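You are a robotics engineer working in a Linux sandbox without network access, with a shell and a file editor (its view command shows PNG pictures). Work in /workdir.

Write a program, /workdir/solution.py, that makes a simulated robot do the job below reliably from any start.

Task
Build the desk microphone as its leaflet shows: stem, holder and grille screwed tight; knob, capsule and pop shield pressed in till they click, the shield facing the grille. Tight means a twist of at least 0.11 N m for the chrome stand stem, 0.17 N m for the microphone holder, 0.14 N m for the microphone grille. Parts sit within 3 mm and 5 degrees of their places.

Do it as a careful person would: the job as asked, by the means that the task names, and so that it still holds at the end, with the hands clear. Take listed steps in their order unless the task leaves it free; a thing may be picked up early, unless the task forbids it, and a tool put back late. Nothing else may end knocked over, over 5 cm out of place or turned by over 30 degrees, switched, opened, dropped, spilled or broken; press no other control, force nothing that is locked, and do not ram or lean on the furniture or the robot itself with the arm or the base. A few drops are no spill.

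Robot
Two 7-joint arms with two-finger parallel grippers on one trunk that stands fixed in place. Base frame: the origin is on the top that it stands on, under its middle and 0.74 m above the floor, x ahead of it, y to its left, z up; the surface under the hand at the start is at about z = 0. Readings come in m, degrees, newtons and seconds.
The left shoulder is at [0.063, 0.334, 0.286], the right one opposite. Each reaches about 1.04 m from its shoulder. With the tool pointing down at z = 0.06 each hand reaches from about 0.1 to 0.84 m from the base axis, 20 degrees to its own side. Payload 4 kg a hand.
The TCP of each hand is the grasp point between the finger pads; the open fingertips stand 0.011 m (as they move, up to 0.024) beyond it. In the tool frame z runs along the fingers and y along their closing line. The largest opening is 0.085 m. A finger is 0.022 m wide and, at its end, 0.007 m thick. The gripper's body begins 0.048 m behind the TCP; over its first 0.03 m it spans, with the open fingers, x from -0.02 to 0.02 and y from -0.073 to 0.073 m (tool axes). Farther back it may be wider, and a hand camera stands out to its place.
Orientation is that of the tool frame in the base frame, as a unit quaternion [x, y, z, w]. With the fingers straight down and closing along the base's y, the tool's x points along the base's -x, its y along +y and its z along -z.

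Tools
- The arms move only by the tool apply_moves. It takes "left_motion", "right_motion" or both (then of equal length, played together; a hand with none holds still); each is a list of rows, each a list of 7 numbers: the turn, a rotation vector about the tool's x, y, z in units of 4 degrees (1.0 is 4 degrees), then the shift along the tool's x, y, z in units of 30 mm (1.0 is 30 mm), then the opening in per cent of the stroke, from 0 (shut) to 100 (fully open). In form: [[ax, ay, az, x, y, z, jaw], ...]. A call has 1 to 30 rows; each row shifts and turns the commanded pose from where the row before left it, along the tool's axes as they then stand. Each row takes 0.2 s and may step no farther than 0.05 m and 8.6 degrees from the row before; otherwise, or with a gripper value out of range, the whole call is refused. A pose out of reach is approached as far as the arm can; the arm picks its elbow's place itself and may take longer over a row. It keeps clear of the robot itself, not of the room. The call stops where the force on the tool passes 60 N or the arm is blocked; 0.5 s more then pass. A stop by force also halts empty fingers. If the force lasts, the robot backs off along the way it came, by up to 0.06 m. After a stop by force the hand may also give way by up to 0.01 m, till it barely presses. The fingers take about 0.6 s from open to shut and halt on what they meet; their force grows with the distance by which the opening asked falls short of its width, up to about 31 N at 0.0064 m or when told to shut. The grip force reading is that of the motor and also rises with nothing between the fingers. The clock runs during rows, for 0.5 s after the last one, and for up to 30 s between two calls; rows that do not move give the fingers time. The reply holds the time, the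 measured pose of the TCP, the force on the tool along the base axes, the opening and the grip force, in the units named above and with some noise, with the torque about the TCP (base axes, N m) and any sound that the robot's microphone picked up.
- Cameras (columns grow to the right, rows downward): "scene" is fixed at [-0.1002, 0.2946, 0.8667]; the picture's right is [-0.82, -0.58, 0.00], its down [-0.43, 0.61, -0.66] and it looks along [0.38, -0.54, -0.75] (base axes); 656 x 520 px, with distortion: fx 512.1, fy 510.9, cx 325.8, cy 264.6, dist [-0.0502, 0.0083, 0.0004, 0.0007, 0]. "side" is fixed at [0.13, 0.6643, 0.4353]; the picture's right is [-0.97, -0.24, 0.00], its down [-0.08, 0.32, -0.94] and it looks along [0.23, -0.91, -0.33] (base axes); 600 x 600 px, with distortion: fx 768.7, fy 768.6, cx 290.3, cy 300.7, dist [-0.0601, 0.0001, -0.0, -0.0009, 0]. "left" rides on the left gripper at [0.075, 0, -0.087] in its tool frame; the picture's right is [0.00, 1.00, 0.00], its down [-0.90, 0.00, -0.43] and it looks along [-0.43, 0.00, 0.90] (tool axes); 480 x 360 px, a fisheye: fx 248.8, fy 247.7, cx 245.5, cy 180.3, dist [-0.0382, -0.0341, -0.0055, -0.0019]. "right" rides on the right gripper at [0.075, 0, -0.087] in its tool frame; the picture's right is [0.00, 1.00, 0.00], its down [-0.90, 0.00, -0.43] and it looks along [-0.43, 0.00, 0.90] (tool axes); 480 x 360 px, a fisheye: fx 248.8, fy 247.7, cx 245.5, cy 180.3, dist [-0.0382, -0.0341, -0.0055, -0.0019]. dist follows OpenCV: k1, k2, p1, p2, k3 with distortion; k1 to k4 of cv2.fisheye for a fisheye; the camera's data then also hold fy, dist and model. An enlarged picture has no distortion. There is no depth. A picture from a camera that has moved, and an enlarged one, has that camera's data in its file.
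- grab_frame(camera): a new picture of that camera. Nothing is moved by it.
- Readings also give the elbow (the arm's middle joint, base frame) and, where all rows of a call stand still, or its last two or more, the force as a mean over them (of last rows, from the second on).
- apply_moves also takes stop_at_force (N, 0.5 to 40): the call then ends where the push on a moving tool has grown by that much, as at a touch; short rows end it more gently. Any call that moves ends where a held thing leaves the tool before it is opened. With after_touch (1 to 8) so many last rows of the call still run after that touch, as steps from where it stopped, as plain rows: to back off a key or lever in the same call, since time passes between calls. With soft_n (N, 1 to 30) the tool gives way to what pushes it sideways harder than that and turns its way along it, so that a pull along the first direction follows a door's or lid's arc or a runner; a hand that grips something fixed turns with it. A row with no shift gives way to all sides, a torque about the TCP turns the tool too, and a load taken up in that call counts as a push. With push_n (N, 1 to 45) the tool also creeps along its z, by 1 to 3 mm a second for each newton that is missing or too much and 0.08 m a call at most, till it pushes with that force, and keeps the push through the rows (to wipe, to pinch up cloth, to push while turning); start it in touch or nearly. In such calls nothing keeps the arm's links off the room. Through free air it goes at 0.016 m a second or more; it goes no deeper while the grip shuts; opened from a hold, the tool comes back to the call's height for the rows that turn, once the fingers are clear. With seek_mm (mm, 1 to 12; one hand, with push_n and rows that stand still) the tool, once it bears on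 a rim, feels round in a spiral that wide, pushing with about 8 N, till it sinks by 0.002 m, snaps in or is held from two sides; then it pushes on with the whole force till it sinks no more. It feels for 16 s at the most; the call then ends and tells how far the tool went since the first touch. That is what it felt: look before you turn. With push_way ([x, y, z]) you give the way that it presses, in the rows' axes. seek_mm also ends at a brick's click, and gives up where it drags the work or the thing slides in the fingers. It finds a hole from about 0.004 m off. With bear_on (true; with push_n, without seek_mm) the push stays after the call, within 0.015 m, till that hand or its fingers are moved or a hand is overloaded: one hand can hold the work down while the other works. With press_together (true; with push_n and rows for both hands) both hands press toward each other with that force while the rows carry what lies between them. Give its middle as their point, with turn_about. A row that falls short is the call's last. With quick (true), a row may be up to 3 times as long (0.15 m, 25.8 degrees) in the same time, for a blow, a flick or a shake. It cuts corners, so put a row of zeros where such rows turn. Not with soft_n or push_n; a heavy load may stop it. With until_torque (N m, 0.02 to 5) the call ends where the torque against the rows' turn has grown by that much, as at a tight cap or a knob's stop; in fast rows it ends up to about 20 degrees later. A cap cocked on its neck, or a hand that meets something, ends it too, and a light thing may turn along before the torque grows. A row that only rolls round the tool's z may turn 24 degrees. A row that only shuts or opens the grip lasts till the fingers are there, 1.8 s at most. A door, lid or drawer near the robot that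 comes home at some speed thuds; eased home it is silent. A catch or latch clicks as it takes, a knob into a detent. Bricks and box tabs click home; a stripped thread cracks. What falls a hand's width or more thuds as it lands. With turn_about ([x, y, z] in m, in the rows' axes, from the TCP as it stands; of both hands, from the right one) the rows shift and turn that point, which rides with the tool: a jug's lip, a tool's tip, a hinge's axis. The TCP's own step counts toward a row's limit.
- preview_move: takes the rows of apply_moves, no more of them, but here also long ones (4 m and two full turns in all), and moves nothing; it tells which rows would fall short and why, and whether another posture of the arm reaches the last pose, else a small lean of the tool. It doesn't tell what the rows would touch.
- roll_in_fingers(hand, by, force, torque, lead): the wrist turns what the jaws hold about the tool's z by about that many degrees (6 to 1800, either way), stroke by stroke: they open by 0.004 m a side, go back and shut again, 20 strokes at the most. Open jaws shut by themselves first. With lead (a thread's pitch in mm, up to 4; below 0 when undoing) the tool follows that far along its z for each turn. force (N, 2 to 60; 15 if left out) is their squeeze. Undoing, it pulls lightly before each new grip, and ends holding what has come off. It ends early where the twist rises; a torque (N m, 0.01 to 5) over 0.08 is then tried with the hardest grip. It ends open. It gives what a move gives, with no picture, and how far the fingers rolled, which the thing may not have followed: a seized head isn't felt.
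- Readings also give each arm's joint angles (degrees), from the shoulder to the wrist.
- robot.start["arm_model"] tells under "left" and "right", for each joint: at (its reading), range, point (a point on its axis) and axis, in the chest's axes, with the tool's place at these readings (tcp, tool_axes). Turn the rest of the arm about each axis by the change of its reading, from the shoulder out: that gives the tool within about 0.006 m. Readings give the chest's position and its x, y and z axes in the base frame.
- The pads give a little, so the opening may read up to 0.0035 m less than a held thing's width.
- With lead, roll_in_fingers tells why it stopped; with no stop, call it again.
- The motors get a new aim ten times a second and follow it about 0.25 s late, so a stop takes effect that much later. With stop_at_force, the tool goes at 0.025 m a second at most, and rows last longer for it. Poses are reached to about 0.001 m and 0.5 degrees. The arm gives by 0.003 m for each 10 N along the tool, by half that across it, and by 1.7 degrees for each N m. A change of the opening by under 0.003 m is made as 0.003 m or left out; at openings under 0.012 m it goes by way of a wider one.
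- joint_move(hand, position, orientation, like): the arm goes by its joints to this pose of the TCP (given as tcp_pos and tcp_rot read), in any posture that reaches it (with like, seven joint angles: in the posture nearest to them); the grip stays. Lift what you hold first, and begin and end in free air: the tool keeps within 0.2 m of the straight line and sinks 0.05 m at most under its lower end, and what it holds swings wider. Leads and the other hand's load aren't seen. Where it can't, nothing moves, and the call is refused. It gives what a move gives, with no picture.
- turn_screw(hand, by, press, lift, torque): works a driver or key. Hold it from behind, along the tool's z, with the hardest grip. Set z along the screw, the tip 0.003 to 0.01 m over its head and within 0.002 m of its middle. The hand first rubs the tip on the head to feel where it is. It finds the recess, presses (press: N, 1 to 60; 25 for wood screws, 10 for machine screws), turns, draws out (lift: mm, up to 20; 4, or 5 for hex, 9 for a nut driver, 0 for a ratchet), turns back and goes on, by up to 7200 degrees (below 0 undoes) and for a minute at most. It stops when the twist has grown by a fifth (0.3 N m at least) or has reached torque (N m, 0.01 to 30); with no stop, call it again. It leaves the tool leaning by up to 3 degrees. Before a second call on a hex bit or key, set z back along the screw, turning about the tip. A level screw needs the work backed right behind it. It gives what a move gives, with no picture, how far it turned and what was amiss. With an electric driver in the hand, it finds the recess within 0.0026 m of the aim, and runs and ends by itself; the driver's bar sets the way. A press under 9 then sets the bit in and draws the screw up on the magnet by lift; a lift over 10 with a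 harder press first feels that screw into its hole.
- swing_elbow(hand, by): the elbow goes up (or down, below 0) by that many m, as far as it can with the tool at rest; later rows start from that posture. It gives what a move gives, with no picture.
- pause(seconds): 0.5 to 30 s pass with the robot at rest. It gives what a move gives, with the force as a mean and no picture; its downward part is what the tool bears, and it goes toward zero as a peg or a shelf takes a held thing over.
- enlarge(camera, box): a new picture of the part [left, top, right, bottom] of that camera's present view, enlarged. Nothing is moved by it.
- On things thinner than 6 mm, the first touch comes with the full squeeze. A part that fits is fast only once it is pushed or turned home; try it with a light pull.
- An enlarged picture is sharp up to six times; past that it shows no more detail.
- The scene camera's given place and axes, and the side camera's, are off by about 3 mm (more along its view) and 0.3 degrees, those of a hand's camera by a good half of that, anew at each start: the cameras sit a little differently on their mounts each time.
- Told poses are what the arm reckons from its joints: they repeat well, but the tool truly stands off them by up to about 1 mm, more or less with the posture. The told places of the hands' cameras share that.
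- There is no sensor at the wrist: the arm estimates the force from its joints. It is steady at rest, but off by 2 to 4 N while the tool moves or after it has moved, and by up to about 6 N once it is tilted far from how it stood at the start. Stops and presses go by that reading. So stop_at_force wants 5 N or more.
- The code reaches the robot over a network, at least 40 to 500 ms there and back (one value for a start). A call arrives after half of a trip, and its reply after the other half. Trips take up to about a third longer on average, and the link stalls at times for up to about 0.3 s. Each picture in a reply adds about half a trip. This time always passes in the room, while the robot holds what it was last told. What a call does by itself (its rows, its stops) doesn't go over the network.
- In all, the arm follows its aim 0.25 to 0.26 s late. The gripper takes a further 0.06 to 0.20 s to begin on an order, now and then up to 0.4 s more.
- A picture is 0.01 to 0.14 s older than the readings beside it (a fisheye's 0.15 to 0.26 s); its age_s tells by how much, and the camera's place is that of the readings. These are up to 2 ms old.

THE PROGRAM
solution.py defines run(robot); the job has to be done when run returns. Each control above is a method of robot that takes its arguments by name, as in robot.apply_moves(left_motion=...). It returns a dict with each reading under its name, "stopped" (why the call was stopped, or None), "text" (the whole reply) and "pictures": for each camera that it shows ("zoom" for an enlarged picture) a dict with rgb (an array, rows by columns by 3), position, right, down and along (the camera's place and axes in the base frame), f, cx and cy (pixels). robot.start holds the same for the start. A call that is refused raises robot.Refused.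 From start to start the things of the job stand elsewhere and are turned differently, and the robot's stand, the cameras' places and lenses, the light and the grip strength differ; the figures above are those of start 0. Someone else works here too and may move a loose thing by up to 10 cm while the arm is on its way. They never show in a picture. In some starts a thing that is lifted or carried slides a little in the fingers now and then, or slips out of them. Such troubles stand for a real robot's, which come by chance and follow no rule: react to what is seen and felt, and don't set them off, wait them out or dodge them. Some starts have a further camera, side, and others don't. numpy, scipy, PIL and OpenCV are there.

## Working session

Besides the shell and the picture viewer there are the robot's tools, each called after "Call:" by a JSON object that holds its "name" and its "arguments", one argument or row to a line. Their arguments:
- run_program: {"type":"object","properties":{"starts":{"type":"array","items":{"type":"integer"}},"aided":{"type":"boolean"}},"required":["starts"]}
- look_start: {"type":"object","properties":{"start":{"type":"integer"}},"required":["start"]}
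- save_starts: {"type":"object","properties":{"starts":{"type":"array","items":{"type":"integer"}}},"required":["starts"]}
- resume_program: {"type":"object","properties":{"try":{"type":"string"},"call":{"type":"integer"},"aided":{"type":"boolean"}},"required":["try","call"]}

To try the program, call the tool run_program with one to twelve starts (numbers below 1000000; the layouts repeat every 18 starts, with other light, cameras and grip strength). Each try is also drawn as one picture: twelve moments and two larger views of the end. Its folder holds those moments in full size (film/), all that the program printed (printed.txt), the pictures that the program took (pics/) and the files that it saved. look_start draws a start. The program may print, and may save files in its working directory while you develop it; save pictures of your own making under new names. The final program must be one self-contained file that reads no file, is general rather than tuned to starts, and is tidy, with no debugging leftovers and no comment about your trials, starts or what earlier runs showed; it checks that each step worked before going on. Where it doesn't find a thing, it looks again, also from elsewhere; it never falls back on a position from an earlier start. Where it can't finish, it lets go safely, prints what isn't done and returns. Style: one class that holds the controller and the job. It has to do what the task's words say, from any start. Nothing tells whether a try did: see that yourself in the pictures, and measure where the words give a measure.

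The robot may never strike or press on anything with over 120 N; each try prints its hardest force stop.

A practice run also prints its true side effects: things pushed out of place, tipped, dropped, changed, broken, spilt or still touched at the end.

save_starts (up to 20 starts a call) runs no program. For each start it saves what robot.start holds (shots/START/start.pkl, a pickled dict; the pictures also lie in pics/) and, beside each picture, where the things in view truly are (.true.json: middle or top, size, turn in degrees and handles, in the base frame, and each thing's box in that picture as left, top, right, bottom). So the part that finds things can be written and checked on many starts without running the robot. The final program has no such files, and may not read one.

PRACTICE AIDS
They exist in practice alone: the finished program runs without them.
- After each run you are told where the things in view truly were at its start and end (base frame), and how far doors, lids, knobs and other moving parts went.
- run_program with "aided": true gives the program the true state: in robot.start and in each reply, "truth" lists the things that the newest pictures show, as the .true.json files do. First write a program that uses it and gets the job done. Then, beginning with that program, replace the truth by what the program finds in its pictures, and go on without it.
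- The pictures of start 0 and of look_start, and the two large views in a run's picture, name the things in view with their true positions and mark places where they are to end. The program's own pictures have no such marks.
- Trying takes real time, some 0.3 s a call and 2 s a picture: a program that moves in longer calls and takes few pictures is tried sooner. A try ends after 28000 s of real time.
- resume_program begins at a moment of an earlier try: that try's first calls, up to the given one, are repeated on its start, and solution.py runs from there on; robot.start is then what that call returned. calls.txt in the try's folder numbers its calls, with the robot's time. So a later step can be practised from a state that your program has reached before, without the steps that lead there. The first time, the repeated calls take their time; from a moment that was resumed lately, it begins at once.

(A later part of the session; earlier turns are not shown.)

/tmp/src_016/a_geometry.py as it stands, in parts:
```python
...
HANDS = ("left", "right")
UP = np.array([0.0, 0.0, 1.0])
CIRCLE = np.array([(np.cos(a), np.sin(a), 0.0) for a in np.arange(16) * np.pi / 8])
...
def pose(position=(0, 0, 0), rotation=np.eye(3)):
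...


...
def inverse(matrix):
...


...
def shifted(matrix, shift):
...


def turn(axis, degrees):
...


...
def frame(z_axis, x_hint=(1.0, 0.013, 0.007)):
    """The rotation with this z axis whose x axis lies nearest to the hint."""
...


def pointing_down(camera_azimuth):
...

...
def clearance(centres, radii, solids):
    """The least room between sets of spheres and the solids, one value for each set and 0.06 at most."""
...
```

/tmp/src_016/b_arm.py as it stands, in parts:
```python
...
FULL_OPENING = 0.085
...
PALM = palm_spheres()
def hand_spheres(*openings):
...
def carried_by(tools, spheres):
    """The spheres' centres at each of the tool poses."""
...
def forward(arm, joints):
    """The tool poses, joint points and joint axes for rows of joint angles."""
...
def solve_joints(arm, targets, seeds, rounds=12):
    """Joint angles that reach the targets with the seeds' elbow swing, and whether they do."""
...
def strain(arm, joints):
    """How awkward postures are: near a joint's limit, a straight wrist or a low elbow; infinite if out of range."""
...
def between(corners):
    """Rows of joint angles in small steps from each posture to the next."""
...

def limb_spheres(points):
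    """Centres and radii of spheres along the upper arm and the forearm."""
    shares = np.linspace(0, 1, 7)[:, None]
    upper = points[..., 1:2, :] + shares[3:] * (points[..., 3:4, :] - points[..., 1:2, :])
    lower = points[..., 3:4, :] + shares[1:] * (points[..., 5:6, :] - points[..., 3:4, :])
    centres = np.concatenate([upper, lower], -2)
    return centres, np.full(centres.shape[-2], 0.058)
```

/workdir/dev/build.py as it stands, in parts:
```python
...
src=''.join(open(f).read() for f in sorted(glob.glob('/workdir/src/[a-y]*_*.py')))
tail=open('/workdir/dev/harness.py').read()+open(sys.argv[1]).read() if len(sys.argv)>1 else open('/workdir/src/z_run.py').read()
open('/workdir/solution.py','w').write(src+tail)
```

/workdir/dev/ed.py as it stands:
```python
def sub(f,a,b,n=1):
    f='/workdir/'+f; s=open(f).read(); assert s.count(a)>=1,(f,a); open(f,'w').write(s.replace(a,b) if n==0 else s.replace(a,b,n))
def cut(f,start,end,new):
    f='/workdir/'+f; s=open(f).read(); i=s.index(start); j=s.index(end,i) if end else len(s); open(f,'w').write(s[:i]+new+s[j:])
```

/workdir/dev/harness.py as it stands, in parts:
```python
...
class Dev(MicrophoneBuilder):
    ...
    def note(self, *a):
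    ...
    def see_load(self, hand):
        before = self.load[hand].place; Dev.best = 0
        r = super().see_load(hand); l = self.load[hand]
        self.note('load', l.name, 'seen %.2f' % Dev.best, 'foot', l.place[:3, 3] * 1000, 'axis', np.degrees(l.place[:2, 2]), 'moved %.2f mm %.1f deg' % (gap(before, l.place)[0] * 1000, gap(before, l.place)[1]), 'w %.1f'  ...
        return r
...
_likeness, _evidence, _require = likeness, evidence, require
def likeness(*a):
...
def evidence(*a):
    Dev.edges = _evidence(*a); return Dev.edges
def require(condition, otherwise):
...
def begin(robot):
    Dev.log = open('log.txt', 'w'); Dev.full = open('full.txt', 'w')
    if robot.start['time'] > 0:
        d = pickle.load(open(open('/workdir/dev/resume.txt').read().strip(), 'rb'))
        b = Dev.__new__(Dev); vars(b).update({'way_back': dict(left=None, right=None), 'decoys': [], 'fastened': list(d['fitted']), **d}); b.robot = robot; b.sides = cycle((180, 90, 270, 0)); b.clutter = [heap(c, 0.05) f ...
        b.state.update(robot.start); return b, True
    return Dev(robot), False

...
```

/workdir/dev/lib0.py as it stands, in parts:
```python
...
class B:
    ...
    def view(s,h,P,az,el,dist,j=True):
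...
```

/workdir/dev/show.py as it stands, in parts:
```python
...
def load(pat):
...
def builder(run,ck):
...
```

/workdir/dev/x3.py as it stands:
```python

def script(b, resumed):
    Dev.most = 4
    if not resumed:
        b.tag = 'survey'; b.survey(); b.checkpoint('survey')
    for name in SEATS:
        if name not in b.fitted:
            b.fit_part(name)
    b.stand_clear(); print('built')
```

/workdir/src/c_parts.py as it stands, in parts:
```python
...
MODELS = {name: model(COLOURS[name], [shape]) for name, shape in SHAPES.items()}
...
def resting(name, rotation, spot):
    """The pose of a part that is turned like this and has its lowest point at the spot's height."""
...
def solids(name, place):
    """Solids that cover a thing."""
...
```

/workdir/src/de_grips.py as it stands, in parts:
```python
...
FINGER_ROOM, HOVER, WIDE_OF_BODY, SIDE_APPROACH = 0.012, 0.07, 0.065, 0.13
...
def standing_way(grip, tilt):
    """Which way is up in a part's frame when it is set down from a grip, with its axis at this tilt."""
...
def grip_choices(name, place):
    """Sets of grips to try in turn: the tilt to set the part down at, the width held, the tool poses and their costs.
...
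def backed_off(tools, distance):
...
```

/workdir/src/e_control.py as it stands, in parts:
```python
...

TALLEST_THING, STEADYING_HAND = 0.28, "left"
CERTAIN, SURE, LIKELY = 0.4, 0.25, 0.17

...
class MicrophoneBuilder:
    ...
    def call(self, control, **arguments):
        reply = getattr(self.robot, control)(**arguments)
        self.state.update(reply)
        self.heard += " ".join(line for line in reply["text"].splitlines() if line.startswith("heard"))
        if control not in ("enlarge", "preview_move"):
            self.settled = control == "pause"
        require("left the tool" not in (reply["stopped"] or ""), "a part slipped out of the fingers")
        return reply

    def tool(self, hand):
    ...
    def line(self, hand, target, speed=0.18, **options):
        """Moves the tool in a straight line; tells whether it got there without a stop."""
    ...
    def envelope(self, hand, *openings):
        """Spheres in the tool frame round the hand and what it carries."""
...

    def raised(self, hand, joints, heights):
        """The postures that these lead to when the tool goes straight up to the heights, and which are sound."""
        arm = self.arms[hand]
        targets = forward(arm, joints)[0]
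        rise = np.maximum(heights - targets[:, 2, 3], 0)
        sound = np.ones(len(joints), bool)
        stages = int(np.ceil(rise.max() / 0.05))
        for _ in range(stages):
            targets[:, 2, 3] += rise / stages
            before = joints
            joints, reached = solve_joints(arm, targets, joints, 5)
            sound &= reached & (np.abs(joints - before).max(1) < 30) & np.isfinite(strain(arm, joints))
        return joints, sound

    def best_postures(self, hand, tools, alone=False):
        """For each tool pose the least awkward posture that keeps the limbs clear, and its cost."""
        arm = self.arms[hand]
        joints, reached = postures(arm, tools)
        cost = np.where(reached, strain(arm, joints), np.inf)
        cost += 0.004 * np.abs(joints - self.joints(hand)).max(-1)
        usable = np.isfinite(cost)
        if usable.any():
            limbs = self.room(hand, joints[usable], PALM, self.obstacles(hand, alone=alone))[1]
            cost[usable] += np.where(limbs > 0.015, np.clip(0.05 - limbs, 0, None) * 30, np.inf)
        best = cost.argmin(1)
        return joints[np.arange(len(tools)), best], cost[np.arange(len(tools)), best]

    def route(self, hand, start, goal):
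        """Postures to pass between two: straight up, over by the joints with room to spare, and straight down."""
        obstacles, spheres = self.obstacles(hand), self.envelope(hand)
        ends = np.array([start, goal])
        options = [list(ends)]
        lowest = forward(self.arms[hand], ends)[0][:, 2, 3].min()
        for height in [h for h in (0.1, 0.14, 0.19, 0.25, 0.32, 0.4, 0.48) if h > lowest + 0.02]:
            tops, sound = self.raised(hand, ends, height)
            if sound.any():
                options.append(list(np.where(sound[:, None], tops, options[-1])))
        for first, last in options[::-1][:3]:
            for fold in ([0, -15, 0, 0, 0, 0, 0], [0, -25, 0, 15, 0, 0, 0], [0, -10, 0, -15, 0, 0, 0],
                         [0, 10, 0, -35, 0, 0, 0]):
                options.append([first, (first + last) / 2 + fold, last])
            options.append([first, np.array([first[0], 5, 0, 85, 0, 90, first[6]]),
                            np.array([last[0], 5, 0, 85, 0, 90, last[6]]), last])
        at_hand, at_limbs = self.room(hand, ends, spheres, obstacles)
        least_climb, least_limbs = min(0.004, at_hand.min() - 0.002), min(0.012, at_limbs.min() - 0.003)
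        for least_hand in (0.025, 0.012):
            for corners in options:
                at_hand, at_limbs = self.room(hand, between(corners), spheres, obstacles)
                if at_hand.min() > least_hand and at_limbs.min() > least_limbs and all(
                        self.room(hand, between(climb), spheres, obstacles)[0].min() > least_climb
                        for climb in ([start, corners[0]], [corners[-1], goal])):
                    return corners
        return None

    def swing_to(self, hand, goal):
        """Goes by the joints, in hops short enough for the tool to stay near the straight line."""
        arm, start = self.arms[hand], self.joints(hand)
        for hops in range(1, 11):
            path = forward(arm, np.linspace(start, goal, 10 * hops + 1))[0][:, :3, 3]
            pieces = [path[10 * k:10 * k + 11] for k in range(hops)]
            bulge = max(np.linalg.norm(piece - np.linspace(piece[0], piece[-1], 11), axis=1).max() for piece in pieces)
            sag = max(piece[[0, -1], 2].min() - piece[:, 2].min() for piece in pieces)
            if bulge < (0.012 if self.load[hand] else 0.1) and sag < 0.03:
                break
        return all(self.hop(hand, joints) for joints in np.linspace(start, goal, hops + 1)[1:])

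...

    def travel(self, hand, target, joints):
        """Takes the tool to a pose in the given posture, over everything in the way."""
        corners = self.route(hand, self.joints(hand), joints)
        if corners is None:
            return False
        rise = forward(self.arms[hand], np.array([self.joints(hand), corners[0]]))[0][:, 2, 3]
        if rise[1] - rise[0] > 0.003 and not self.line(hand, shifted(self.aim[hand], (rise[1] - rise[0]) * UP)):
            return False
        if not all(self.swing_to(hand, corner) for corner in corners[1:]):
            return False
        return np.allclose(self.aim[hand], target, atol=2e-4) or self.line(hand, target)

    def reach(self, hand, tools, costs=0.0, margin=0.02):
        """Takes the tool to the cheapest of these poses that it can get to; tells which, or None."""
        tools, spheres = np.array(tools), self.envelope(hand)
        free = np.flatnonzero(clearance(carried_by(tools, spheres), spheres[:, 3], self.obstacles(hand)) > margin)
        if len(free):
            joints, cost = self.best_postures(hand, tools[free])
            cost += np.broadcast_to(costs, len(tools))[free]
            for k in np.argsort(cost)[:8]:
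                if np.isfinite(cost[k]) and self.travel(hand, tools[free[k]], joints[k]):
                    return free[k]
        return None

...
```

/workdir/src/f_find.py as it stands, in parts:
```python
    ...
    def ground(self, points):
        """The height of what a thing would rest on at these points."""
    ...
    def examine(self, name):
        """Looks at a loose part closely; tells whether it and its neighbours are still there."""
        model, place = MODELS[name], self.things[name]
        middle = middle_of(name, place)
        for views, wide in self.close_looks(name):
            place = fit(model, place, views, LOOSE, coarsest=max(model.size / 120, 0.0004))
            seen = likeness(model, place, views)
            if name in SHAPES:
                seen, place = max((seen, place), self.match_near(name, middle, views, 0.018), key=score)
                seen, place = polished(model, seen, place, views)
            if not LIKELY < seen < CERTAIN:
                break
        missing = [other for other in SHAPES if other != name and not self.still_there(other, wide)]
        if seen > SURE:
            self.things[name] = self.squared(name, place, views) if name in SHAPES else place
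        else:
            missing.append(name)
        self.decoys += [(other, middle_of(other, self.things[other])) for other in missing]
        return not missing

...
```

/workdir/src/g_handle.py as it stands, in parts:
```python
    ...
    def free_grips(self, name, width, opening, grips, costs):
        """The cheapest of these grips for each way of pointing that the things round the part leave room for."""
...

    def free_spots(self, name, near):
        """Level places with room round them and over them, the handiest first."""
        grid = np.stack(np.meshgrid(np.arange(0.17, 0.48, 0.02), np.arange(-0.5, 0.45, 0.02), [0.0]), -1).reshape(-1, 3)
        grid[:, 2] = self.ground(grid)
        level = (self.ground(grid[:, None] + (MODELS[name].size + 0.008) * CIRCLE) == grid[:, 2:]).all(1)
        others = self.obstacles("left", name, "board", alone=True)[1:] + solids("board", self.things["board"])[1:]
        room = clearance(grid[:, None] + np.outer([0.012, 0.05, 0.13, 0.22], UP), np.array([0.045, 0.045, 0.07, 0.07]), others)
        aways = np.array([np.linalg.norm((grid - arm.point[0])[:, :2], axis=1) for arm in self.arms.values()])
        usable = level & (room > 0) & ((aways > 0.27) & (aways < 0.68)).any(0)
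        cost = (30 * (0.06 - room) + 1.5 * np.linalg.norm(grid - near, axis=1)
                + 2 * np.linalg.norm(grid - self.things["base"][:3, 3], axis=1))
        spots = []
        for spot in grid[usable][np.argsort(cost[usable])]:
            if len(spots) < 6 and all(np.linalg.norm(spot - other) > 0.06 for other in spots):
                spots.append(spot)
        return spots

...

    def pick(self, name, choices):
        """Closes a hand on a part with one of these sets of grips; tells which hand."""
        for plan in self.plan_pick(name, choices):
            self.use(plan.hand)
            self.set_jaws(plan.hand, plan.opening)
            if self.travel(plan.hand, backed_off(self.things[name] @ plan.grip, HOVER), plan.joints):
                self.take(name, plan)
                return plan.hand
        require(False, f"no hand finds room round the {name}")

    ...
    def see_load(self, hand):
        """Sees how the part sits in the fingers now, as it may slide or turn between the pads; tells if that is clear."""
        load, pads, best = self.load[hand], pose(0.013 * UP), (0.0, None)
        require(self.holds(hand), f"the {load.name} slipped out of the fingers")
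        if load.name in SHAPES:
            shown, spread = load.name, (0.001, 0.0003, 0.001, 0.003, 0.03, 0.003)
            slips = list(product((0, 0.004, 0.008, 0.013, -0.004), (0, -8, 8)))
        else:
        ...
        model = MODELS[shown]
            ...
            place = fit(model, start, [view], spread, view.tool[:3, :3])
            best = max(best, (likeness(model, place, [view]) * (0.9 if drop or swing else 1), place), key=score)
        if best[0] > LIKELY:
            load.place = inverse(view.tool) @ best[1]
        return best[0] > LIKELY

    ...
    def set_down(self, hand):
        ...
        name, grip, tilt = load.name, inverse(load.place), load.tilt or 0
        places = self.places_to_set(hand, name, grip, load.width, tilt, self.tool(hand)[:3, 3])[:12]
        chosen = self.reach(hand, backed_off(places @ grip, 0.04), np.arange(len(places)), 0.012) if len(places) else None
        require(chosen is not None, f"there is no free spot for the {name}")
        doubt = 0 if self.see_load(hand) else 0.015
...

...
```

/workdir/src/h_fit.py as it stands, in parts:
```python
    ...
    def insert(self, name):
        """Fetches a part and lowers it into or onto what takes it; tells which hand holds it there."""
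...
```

View /tmp/a.png

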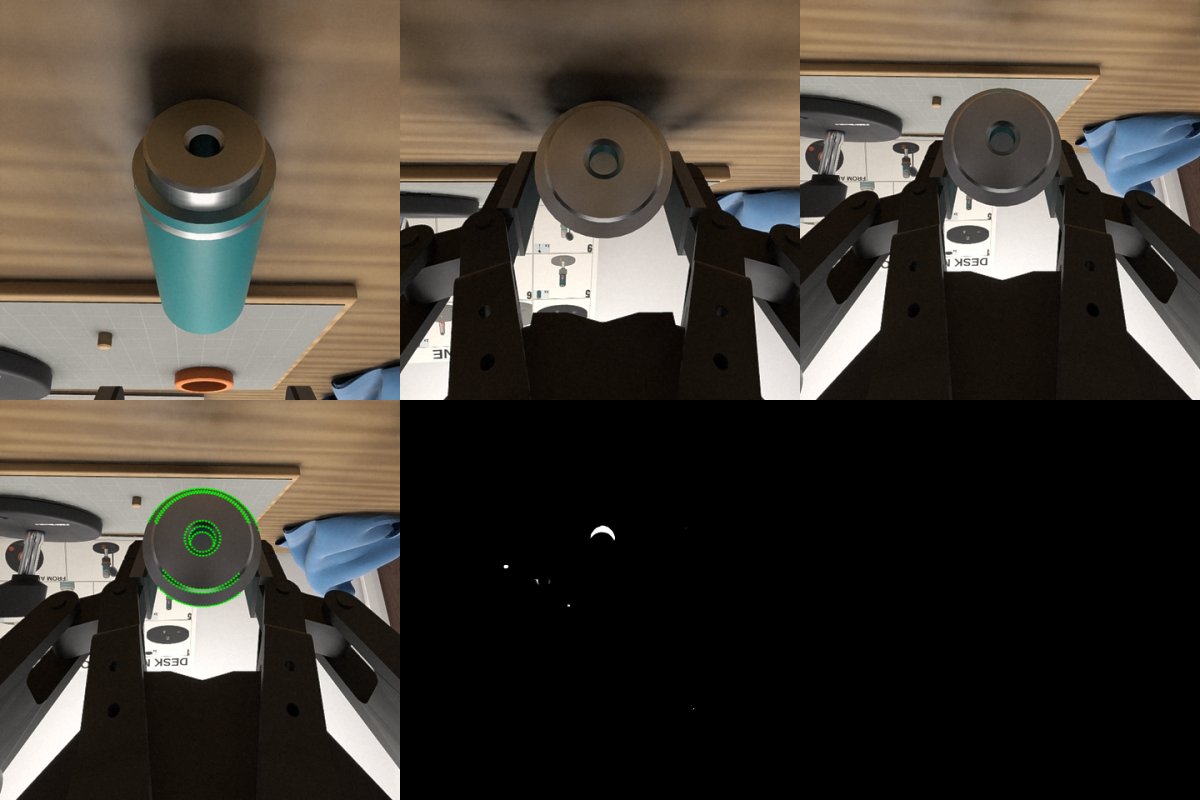

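```bash
cd /workdir && cp -r src /tmp/src_020 && python3 - <<'EOF'
import sys; sys.path.insert(0,'/workdir/dev')
from ed import *
cut('src/e_control.py','    def raised(self','    def best_postures','')
cut('src/e_control.py','    def route(self','    def swing_to','''    def stairs(self, hand, joints, spheres, obstacles):
        """The postures that follow from this one as the tool goes straight up, as far as they are sound and clear."""
        arm, steps = self.arms[hand], [joints]
        target = forward(arm, joints[None])[0]
        while target[0, 2, 3] < 0.47:
            target[0, 2, 3] += STAIR
            (higher,), (reached,) = solve_joints(arm, target, steps[-1][None], 4)
            if not reached or np.abs(higher - steps[-1]).max() > 14 or abs(higher[5]) < 8 or np.isinf(strain(arm, higher)):
                break
            steps.append(higher)
        at_hand, at_limbs = self.room(hand, np.array(steps), spheres, obstacles)
        clear = (at_hand > min(0.004, at_hand[0] - 0.002)) & (at_limbs > min(0.012, at_limbs[0] - 0.003))
        return np.array(steps)[np.logical_and.accumulate(clear)]

    def route(self, hand, start, goal):
        """How far to go straight up from a posture, and the postures to swing through to straight over another."""
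        arm, obstacles, spheres = self.arms[hand], self.obstacles(hand), self.envelope(hand)
        up, down = (self.stairs(hand, end, spheres, obstacles) for end in (start, goal))
        heights = forward(arm, np.array([start, goal]))[0][:, 2, 3]
        levels = np.unique([np.clip(np.ceil((height - heights) / STAIR), 0, [len(up) - 1, len(down) - 1])
                            for height in (0, 0.1, 0.14, 0.19, 0.25, 0.32, 0.4, 0.48)], axis=0).astype(int)
        tight = (-np.inf, None)
        for level, corners in crossings(arm, up[levels[:, 0]], down[levels[:, 1]]):
            at_hand, at_limbs = self.room(hand, between(corners), spheres, obstacles)
            if passable(at_hand) and passable(at_limbs):
                way = STAIR * levels[level, 0], corners
                if at_hand.min() > 0.025:
                    return way
                tight = max(tight, (at_hand.min() + np.minimum(at_hand, 0.025).mean(), way), key=score)
        return tight[1]

''')
cut('src/e_control.py','    def travel(self','    def reach(self','''    def travel(self, hand, target, joints):
        """Takes the tool to a pose in the given posture; plans anew where the arm climbs in a posture of its own."""
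        for _ in range(3):
            way = self.route(hand, self.joints(hand), joints)
            if way is None or (way[0] and not self.line(hand, shifted(self.aim[hand], way[0] * UP))):
                break
            if np.abs(self.joints(hand) - way[1][0]).max() < 12:
                return (all(self.swing_to(hand, corner) for corner in way[1][1:])
                        and (np.allclose(self.aim[hand], target, atol=2e-4) or self.line(hand, target)))
        return False

''')
sub('src/e_control.py','TALLEST_THING, STEADYING_HAND = 0.28, "left"','TALLEST_THING, STAIR, STEADYING_HAND = 0.28, 0.02, "left"')
sub('src/e_control.py','''require("left the tool" not in (reply["stopped"] or ""), "a part slipped out of the fingers")''',
 '''if any(self.load.values()):
            require("left the tool" not in (reply["stopped"] or ""), "a part slipped out of the fingers")''')
sub('src/b_arm.py','''def limb_spheres(points):''','''def crossings(arm, firsts, lasts):
    """Ways by the joints from one of the first postures to its last one, plain ones first: which, and the corners."""
    yield from enumerate(zip(firsts, lasts))
    highest = list(range(len(firsts)))[::-1][:3]
    for k in highest:
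        first, last = firsts[k], lasts[k]
        for shoulder, elbow in ((-15, 0), (-25, 15), (-10, -15), (10, -35)):
            yield k, (first, (first + last) / 2 + [0, shoulder, 0, elbow, 0, 0, 0], last)
        yield k, (first, *(np.array([end[0], 5, 0, 85, 0, 90, end[6]]) for end in (first, last)), last)
    swerves = np.random.default_rng(0).normal([0, -12, 0, 8, 0, 0, 0], [20, 18, 20, 25, 35, 35, 35], (90, 7))
    for swerve, k in zip(swerves[np.argsort(np.abs(swerves).sum(1))], cycle(highest)):
        corner = (firsts[k] + lasts[k]) / 2 + swerve
        if np.isfinite(strain(arm, corner)):
            yield k, (firsts[k], corner, lasts[k])


def passable(room):
    """Whether there is room enough along a way, but for getting out of a tight start and into a tight end."""
    gained = np.minimum(np.maximum.accumulate(room), np.maximum.accumulate(room[::-1])[::-1])
    return (room > np.minimum(0.012, gained - 0.002)).all()


def limb_spheres(points):''')
cut('src/g_handle.py','    def free_spots(self','    def pick(self','''    def free_spots(self, hand, name, near):
        """Level places in a hand's reach with room round them and over them, the handiest first."""
        grid = np.stack(np.meshgrid(np.arange(0.15, 0.48, 0.02), np.arange(-0.54, 0.55, 0.02), [0.0]), -1).reshape(-1, 3)
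        grid[:, 2] = self.ground(grid)
        level = (self.ground(grid[:, None] + (MODELS[name].size + 0.008) * CIRCLE) == grid[:, 2:]).all(1)
        others = self.obstacles(hand, name, "board", alone=True)[1:] + solids("board", self.things["board"])[1:]
        room = clearance(grid[:, None] + np.outer([0.012, 0.05, 0.13, 0.22], UP), np.array([0.045, 0.045, 0.07, 0.07]), others)
        away = np.linalg.norm((grid - self.arms[hand].point[0])[:, :2], axis=1)
        usable = level & (room > 0) & (away > 0.22) & (away < 0.8)
        cost = (30 * (0.06 - room) + 1.5 * np.linalg.norm(grid - near, axis=1) + 10 * np.maximum(away - 0.6, 0)
                + 2 * np.linalg.norm(grid - self.things["base"][:3, 3], axis=1))
        spots = []
        for spot in grid[usable][np.argsort(cost[usable])]:
            if len(spots) < 10 and all(np.linalg.norm(spot - other) > 0.06 for other in spots):
                spots.append(spot)
        return spots

    def places_to_set(self, hand, name, grip, width, tilt, near):
        """Poses of a part at which this hand can set it down from a grip at a tilt, and their costs; the best first."""
        rotation = frame(standing_way(grip, tilt), (0.01, 1, 0.02)).T
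        spots = self.free_spots(hand, name, near)
        require(spots, f"there is no free spot for the {name}")
        places = np.array([resting(name, turn(UP, way) @ rotation, spot) for spot in spots for way in range(0, 360, 20)])
        spheres = hand_spheres(width + FINGER_ROOM)
        others = self.obstacles(hand, name, "board", alone=True)[1:] + solids("board", self.things["board"])[1:]
        room = clearance(carried_by(places @ grip, spheres), spheres[:, 3], others)
        cost = np.repeat(np.arange(len(spots)) * 0.15, 18) + np.where(room > 0.015, 30 * (0.06 - room), np.inf)
        cost += self.best_postures(hand, places @ grip, alone=True)[1]
        if tilt == 90:
            next_grip = pose(MODELS[name].middle, pointing_down(0)) @ pose(rotation=turn((0, 1, 0), 45))
            tools = np.array([pose(place[:3, 3], frame(place[:3, 2], -UP)) @ next_grip for place in places])
            room = clearance(carried_by(tools, PALM), PALM[:, 3], others)
            cost += np.where(room > 0.02, np.minimum(*[self.best_postures(side, tools, alone=True)[1] for side in HANDS]), np.inf)
        order = np.argsort(cost)[:np.isfinite(cost).sum()]
        return places[order], cost[order]

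    def plan_pick(self, name, choices):
        """Ways to take a part with one of these sets of grips: hand, grip, posture over it, and where it goes next."""
        place = self.things[name]
        for (tilt, width, grips, costs), finger_room in ((c, room) for c in choices for room in (FINGER_ROOM, FINGER_ROOM / 2)):
            opening = min(width + finger_room, FULL_OPENING)
            grips, costs = self.free_grips(name, width, opening, grips, costs) if len(grips) else (grips, costs)
            options = []
            for hand in HANDS if len(grips) else ():
                joints, cost = self.best_postures(hand, backed_off(place @ grips, HOVER), alone=True)
                below, reached = solve_joints(self.arms[hand], place @ grips, joints)
                cost += costs + np.where(reached, strain(self.arms[hand], below), np.inf)
                cost += 4 * (name == "grille" and tilt is None and hand == STEADYING_HAND)
                for k in np.argsort(cost)[:min(np.isfinite(cost).sum(), 5)]:
                    onward = [0] if tilt is None else self.places_to_set(hand, name, grips[k], width, tilt, place[:3, 3])[1]
                    options += [(cost[k] + more / 2, hand, grips[k], joints[k]) for more in onward[:1]]
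            for _, hand, grip, joints in sorted(options, key=score):
                yield SimpleNamespace(hand=hand, grip=grip, joints=joints, width=width, opening=opening, tilt=tilt)

''')
sub('src/g_handle.py','''        places = self.places_to_set(hand, name, grip, load.width, tilt, self.tool(hand)[:3, 3])[:12]
        chosen = self.reach(hand, backed_off(places @ grip, 0.04), np.arange(len(places)), 0.012) if len(places) else None
''','''        places, costs = self.places_to_set(hand, name, grip, load.width, tilt, self.tool(hand)[:3, 3])
        chosen = self.reach(hand, backed_off(places @ grip, 0.04), costs, 0.012) if len(places) else None
''')
sub('src/g_handle.py','''(likeness(model, place, [view]) * (0.9 if drop or swing else 1), place), key=score)
        if best[0] > LIKELY:
            load.place = inverse(view.tool) @ best[1]
        return best[0] > LIKELY''','''(evidence(model, place, [view]) * (0.9 if drop or swing else 1), place), key=score)
        if best[0] > SURE:
            load.place = inverse(view.tool) @ best[1]
        return best[0] > SURE''')
sub('dev/harness.py','''    Dev.edges = _evidence(*a); return Dev.edges''','''    Dev.edges = _evidence(*a); Dev.most_edges = max(getattr(Dev, 'most_edges', 0), Dev.edges); return Dev.edges''')
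sub('dev/harness.py','''before = self.load[hand].place; Dev.best = 0''','''before = self.load[hand].place; Dev.most_edges = 0''')
sub('dev/harness.py',"""self.note('load', l.name, 'seen %.2f' % Dev.best""","""self.note('load', l.name, 'seen %.2f' % Dev.most_edges""")
EOF
cat > /tmp/a4.py <<'EOF'
import sys; sys.path.insert(0,'/workdir/dev')
from show import *
import time
b=builder('020_start5','trouble352'); hand='left'
q=b.joints(hand); load=b.load[hand]; grip=inverse(load.place)
t=time.time(); places,c=b.places_to_set(hand,'body',grip,load.width,0,b.tool(hand)[:3,3]); print(len(places),time.time()-t, np.array(b.free_spots(hand,'body',b.tool(hand)[:3,3]))[:,:2].T)
tools=backed_off(places[:12]@grip,0.04); J,c2=b.best_postures(hand,tools)
for j,p,cc in zip(J,places,c):
    t=time.time(); w=b.route(hand,q,j); print(p[:2,3],'%.2f'%cc,j.round(), w and (w[0],len(w[1])), '%.2f s'%(time.time()-t))
b=builder('020_start4','trouble152'); q=b.joints(hand)
J,c=b.best_postures(hand,np.array([pose((0.2,0.66, 0.4), pointing_down(way)) for way in range(0, 360, 90)]))
for j in J:
    t=time.time(); w=b.route(hand,q,j); print(j.round(), w and (w[0],len(w[1])), '%.2f s'%(time.time()-t))
    if w: print(b.room(hand,between(w[1]),b.envelope(hand),b.obstacles(hand))[0][:16])
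b=builder('020_start4','knob'); b.things['stem']=pose(b.things['stem'][:3,3],frame(b.things['stem'][:3,2],UP))
t=time.time()
for p,_ in zip(b.plan_pick('stem',grip_choices('stem',b.things['stem'])),range(4)):
    pl,c=b.places_to_set(p.hand,'stem',p.grip,p.width,p.tilt,b.things['stem'][:3,3]); print(p.hand,p.tilt,p.joints.round(),pl[0][:2,3],c[:3],b.best_postures(p.hand,pl[:1]@p.grip)[0].round(),time.time()-t)
EOF
python3 /tmp/a4.py
```

```text
66 0.20692849159240723 [[ 0.17  0.23  0.27  0.45  0.27  0.25  0.23  0.25  0.23  0.17]
 [ 0.54  0.16  0.1   0.24 -0.2  -0.26  0.48  0.54 -0.42 -0.46]]
[0.17 0.54] 0.97 [-110.   37.    0.  133.  136.  -52.  -10.] (np.float64(0.32), 3) 0.19 s
[0.17 0.54] 1.06 [-67.  46.  35. 115. 143. -79.   8.] (np.float64(0.32), 3) 0.18 s
[0.17 0.54] 1.08 [-76.  43.  35. 124. 135. -74.   6.] (np.float64(0.32), 3) 0.17 s
[0.23 0.16] 1.11 [  4.  36.   0. 126. 145. -59. -15.] (np.float64(0.32), 3) 0.18 s
[0.17 0.54] 1.18 [-58.  48.  35. 109. 150. -82.  12.] (np.float64(0.24), 3) 0.21 s
[0.27 0.1 ] 1.20 [ 12.  39.   0. 117. 140. -62. -22.] (np.float64(0.32), 3) 0.17 s
[0.23 0.16] 1.25 [ 37.  43.  35. 117. 141. -79.   5.] (np.float64(0.32), 3) 0.17 s
[0.17 0.54] 1.32 [ -29.   49.   35.  105.   -9.   76. -151.] (np.float64(0.32), 3) 0.17 s
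[0.27 0.1 ] 1.34 [  5.  35.   0. 130. 126. -53. -18.] (np.float64(0.32), 3) 0.17 s
[0.17 0.54] 1.41 [-93.  51. -35. 103.  12.  77. 151.] (np.float64(0.32), 3) 0.16 s
[0.23 0.16] 1.44 [ -6.  34.   0. 137. 132. -51. -10.] (np.float64(0.32), 3) 0.17 s
[0.17 0.54] 1.47 [ -19.   47.   35.  110.   -2.   69. -146.] (np.float64(0.32), 3) 0.15 s
[-67.   6.   0.  83.   0.  91.  67.] (np.float64(0.0), 4) 0.29 s
[-0.04  -0.036 -0.031 -0.024 -0.016 -0.006  0.006  0.019  0.033  0.049  0.06   0.06   0.06   0.06   0.06   0.06 ]
[-67.   6.   0.  83.   0.  91. -23.] (np.float64(0.0), 3) 0.28 s
[-0.04  -0.031 -0.021 -0.009  0.004  0.019  0.035  0.053  0.06   0.06   0.06   0.06   0.06   0.06   0.06   0.06 ]
[ -67.    6.    0.   83.    0.   91. -113.] (np.float64(0.0), 3) 0.27 s
[-0.04  -0.031 -0.019 -0.006  0.009  0.025  0.043  0.06   0.06   0.06   0.06   0.06   0.06   0.06   0.06   0.06 ]
[-97.   8. -35.  82.   5.  91. 152.] (np.float64(0.0), 4) 0.31 s
[-0.04  -0.036 -0.031 -0.024 -0.016 -0.006  0.006  0.019  0.033  0.049  0.06   0.06   0.06   0.06   0.06   0.06 ]
left 0 [  61.   50.    0.   77.   27.   70. -131.] [0.15 0.54] [0.686 0.73  0.775] [[-69.  62.   0.  91.  -1.  87.  -1.]] 1.0306005477905273
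left 0 [60. 50.  0. 77. 28. 70. 50.] [0.15 0.54] [0.918 0.983 1.008] [[-127.   58.    0.  128.  133.  -55.    6.]] 1.2014870643615723
right 0 [ 56.  31.  35. 129. -97.  30. -62.] [ 0.45 -0.32] [0.601 0.614 0.657] [[-46.  59.   0. 133.  89. -59.  13.]] 1.352949857711792
right 0 [ 55.  31.  35. 130.  83. -30. -61.] [ 0.45 -0.32] [0.362 0.376 0.419] [[-28.  65.   0.  82. -35.  87. -21.]] 1.49930739402771
```

```bash
cd /workdir && python3 - <<'EOF'
import sys; sys.path.insert(0,'/workdir/dev')
from ed import *
sub('src/g_handle.py','''        grid = np.stack(np.meshgrid(np.arange(0.15, 0.48, 0.02), np.arange(-0.54, 0.55, 0.02), [0.0]), -1).reshape(-1, 3)
''','''        ys = self.things["board"][1, 3] + np.arange(-0.42, 0.43, 0.02)
        grid = np.stack(np.meshgrid(np.arange(0.15, 0.48, 0.02), ys, [0.0]), -1).reshape(-1, 3)
''')
sub('src/f_find.py','''            if seen > SURE:
                self.things[name] = place
                return place''','''            if seen > CERTAIN:
                self.things[name] = place
                return place''')
sub('src/e_control.py','CERTAIN, SURE, LIKELY = 0.4, 0.25, 0.17','CERTAIN, SURE, LIKELY = 0.36, 0.25, 0.17')
EOF
python3 /tmp/a4.py | tail -4 | cut -c1-150; python3 dev/build.py dev/x3.py; grep -h "on seat" runs/020_*/log.txt | cut -d']' -f2- | sort | cut -c1-90
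```

```text
left 0 [  61.   50.    0.   77.   27.   70. -131.] [0.31 0.14] [1.762 2.719 2.928] [[ -4.  57.   0. 108. -42.  71. -11.]] 1.0212295055389404
right 0 [ 56.  31.  35. 129. -97.  30. -62.] [ 0.45 -0.32] [0.601 0.614 0.657] [[-46.  59.   0. 133.  90. -59.  13.]] 1.1709840297698975
right 0 [ 55.  31.  35. 130.  83. -30. -61.] [ 0.45 -0.32] [0.362 0.376 0.419] [[-28.  65.   0.  82. -35.  87. -21.]] 1.3294906616210938
left 0 [60. 50.  0. 77. 28. 70. 50.] [ 0.23 -0.36] [2.317 2.507 2.534] [[ 67.  59.   0. 107.  26. -47.  -7.]] 1.4950621128082275
 on seat body seen 0.43 [-0.68  0.71  0.06] tilt 0.4 yaw 0.0
 on seat body seen 0.46 [-0.14  0.69  0.1 ] tilt 0.1 yaw -0.0
 on seat body seen 0.49 [ 0.34 -0.19  0.44] tilt 0.2 yaw -0.0
 on seat body seen 0.49 [0.66 0.24 0.29] tilt 0.0 yaw -0.0
 on seat capsule seen 0.55 [ 0.09 -0.44  0.16] tilt 0.5 yaw -0.0
 on seat capsule seen 0.57 [1.22 0.22 0.89] tilt 0.2 yaw -0.0
 on seat capsule seen 0.57 [2.23 0.55 0.51] tilt 0.8 yaw 0.0
 on seat capsule seen 0.58 [ 0.64 -0.36  0.91] tilt 0.5 yaw 0.0
 on seat grille seen 0.25
 on seat grille seen 0.61 [ 0.55 -0.2   0.59] tilt 0.2 yaw -0.0
 on seat grille seen 0.61 [0.62 0.71 0.81] tilt 0.4 yaw 0.0
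 on seat grille seen 0.62 [0.26 0.52 0.97] tilt 0.2 yaw -0.0
 on seat grille seen 0.63 [ 0.31 -0.25  0.93] tilt 0.1 yaw 0.0
 on seat holder seen 0.71 [0.08 0.15 0.24] tilt 0.3 yaw 0.0
 on seat holder seen 0.73 [-0.35  0.12  0.53] tilt 0.2 yaw 0.0
 on seat holder seen 0.75 [ 0.09 -0.27  0.54] tilt 0.4 yaw -0.0
 on seat holder seen 0.78 [-0.16  0.11  0.78] tilt 0.1 yaw -0.0
 on seat holder seen 0.78 [0.19 0.25 0.64] tilt 0.0 yaw 0.0
 on seat knob seen 0.72 [ 0.79 -1.05  0.02] tilt 0.2 yaw -0.0
 on seat knob seen 0.72 [-0.12  0.16 -0.27] tilt 0.2 yaw -0.0
 on seat knob seen 0.73 [ 0.04 -0.45 -0.34] tilt 0.2 yaw 0.0
 on seat knob seen 0.73 [ 0.12 -0.39 -0.3 ] tilt 0.2 yaw 0.0
 on seat knob seen 0.73 [ 0.36 -0.21  0.57] tilt 0.2 yaw 0.0
 on seat knob seen 0.75 [-0.02 -0.51 -0.07] tilt 0.2 yaw 0.0
 on seat ring seen 0.67 [0.01 1.21 1.  ] tilt 0.5 yaw 0.0
 on seat ring seen 0.69 [2.11 0.45 1.3 ] tilt 0.0 yaw 0.0
 on seat ring seen 0.70 [-0.03  0.47  1.1 ] tilt 0.4 yaw -0.0
 on seat ring seen 0.71 [1.16 0.75 0.92] tilt 0.3 yaw -0.0
 on seat shield seen 0.53 [ 0.01  0.09 -0.62] tilt 0.3 yaw 0.3
 on seat shield seen 0.55 [ 0.31  0.56 -1.25] tilt 0.1 yaw -0.1
 on seat shield seen 0.59 [ 0.17 -0.37 -1.31] tilt 0.2 yaw 0.2
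 on seat shield seen 0.59 [-0.21 -0.23 -1.41] tilt 0.1 yaw 0.4
 on seat stem seen 0.60 [-0.19 -0.06  0.71] tilt 0.1 yaw 0.0
 on seat stem seen 0.61 [ 0.1  -0.1   0.64] tilt 0.2 yaw 0.0
 on seat stem seen 0.61 [ 0.12 -0.19 -0.1 ] tilt 0.3 yaw -0.0
 on seat stem seen 0.62 [-0.04  0.23 -0.17] tilt 0.0 yaw 0.0
 on seat stem seen 0.63 [-0.63  0.02 -0.41] tilt 0.1 yaw -0.0
```

```bash
cd /workdir && python3 - <<'EOF'
import sys; sys.path.insert(0,'/workdir/dev')
from ed import *
sub('src/f_find.py','''            if seen > CERTAIN:
                self.things[name] = place
                return place''','''            if seen > PLAIN:
                self.things[name] = place
                return place''')
sub('src/e_control.py','CERTAIN, SURE, LIKELY = 0.36, 0.25, 0.17','CERTAIN, PLAIN, SURE, LIKELY = 0.4, 0.33, 0.25, 0.17')
EOF
python3 dev/build.py dev/x3.py
```

```text
(no output)
```

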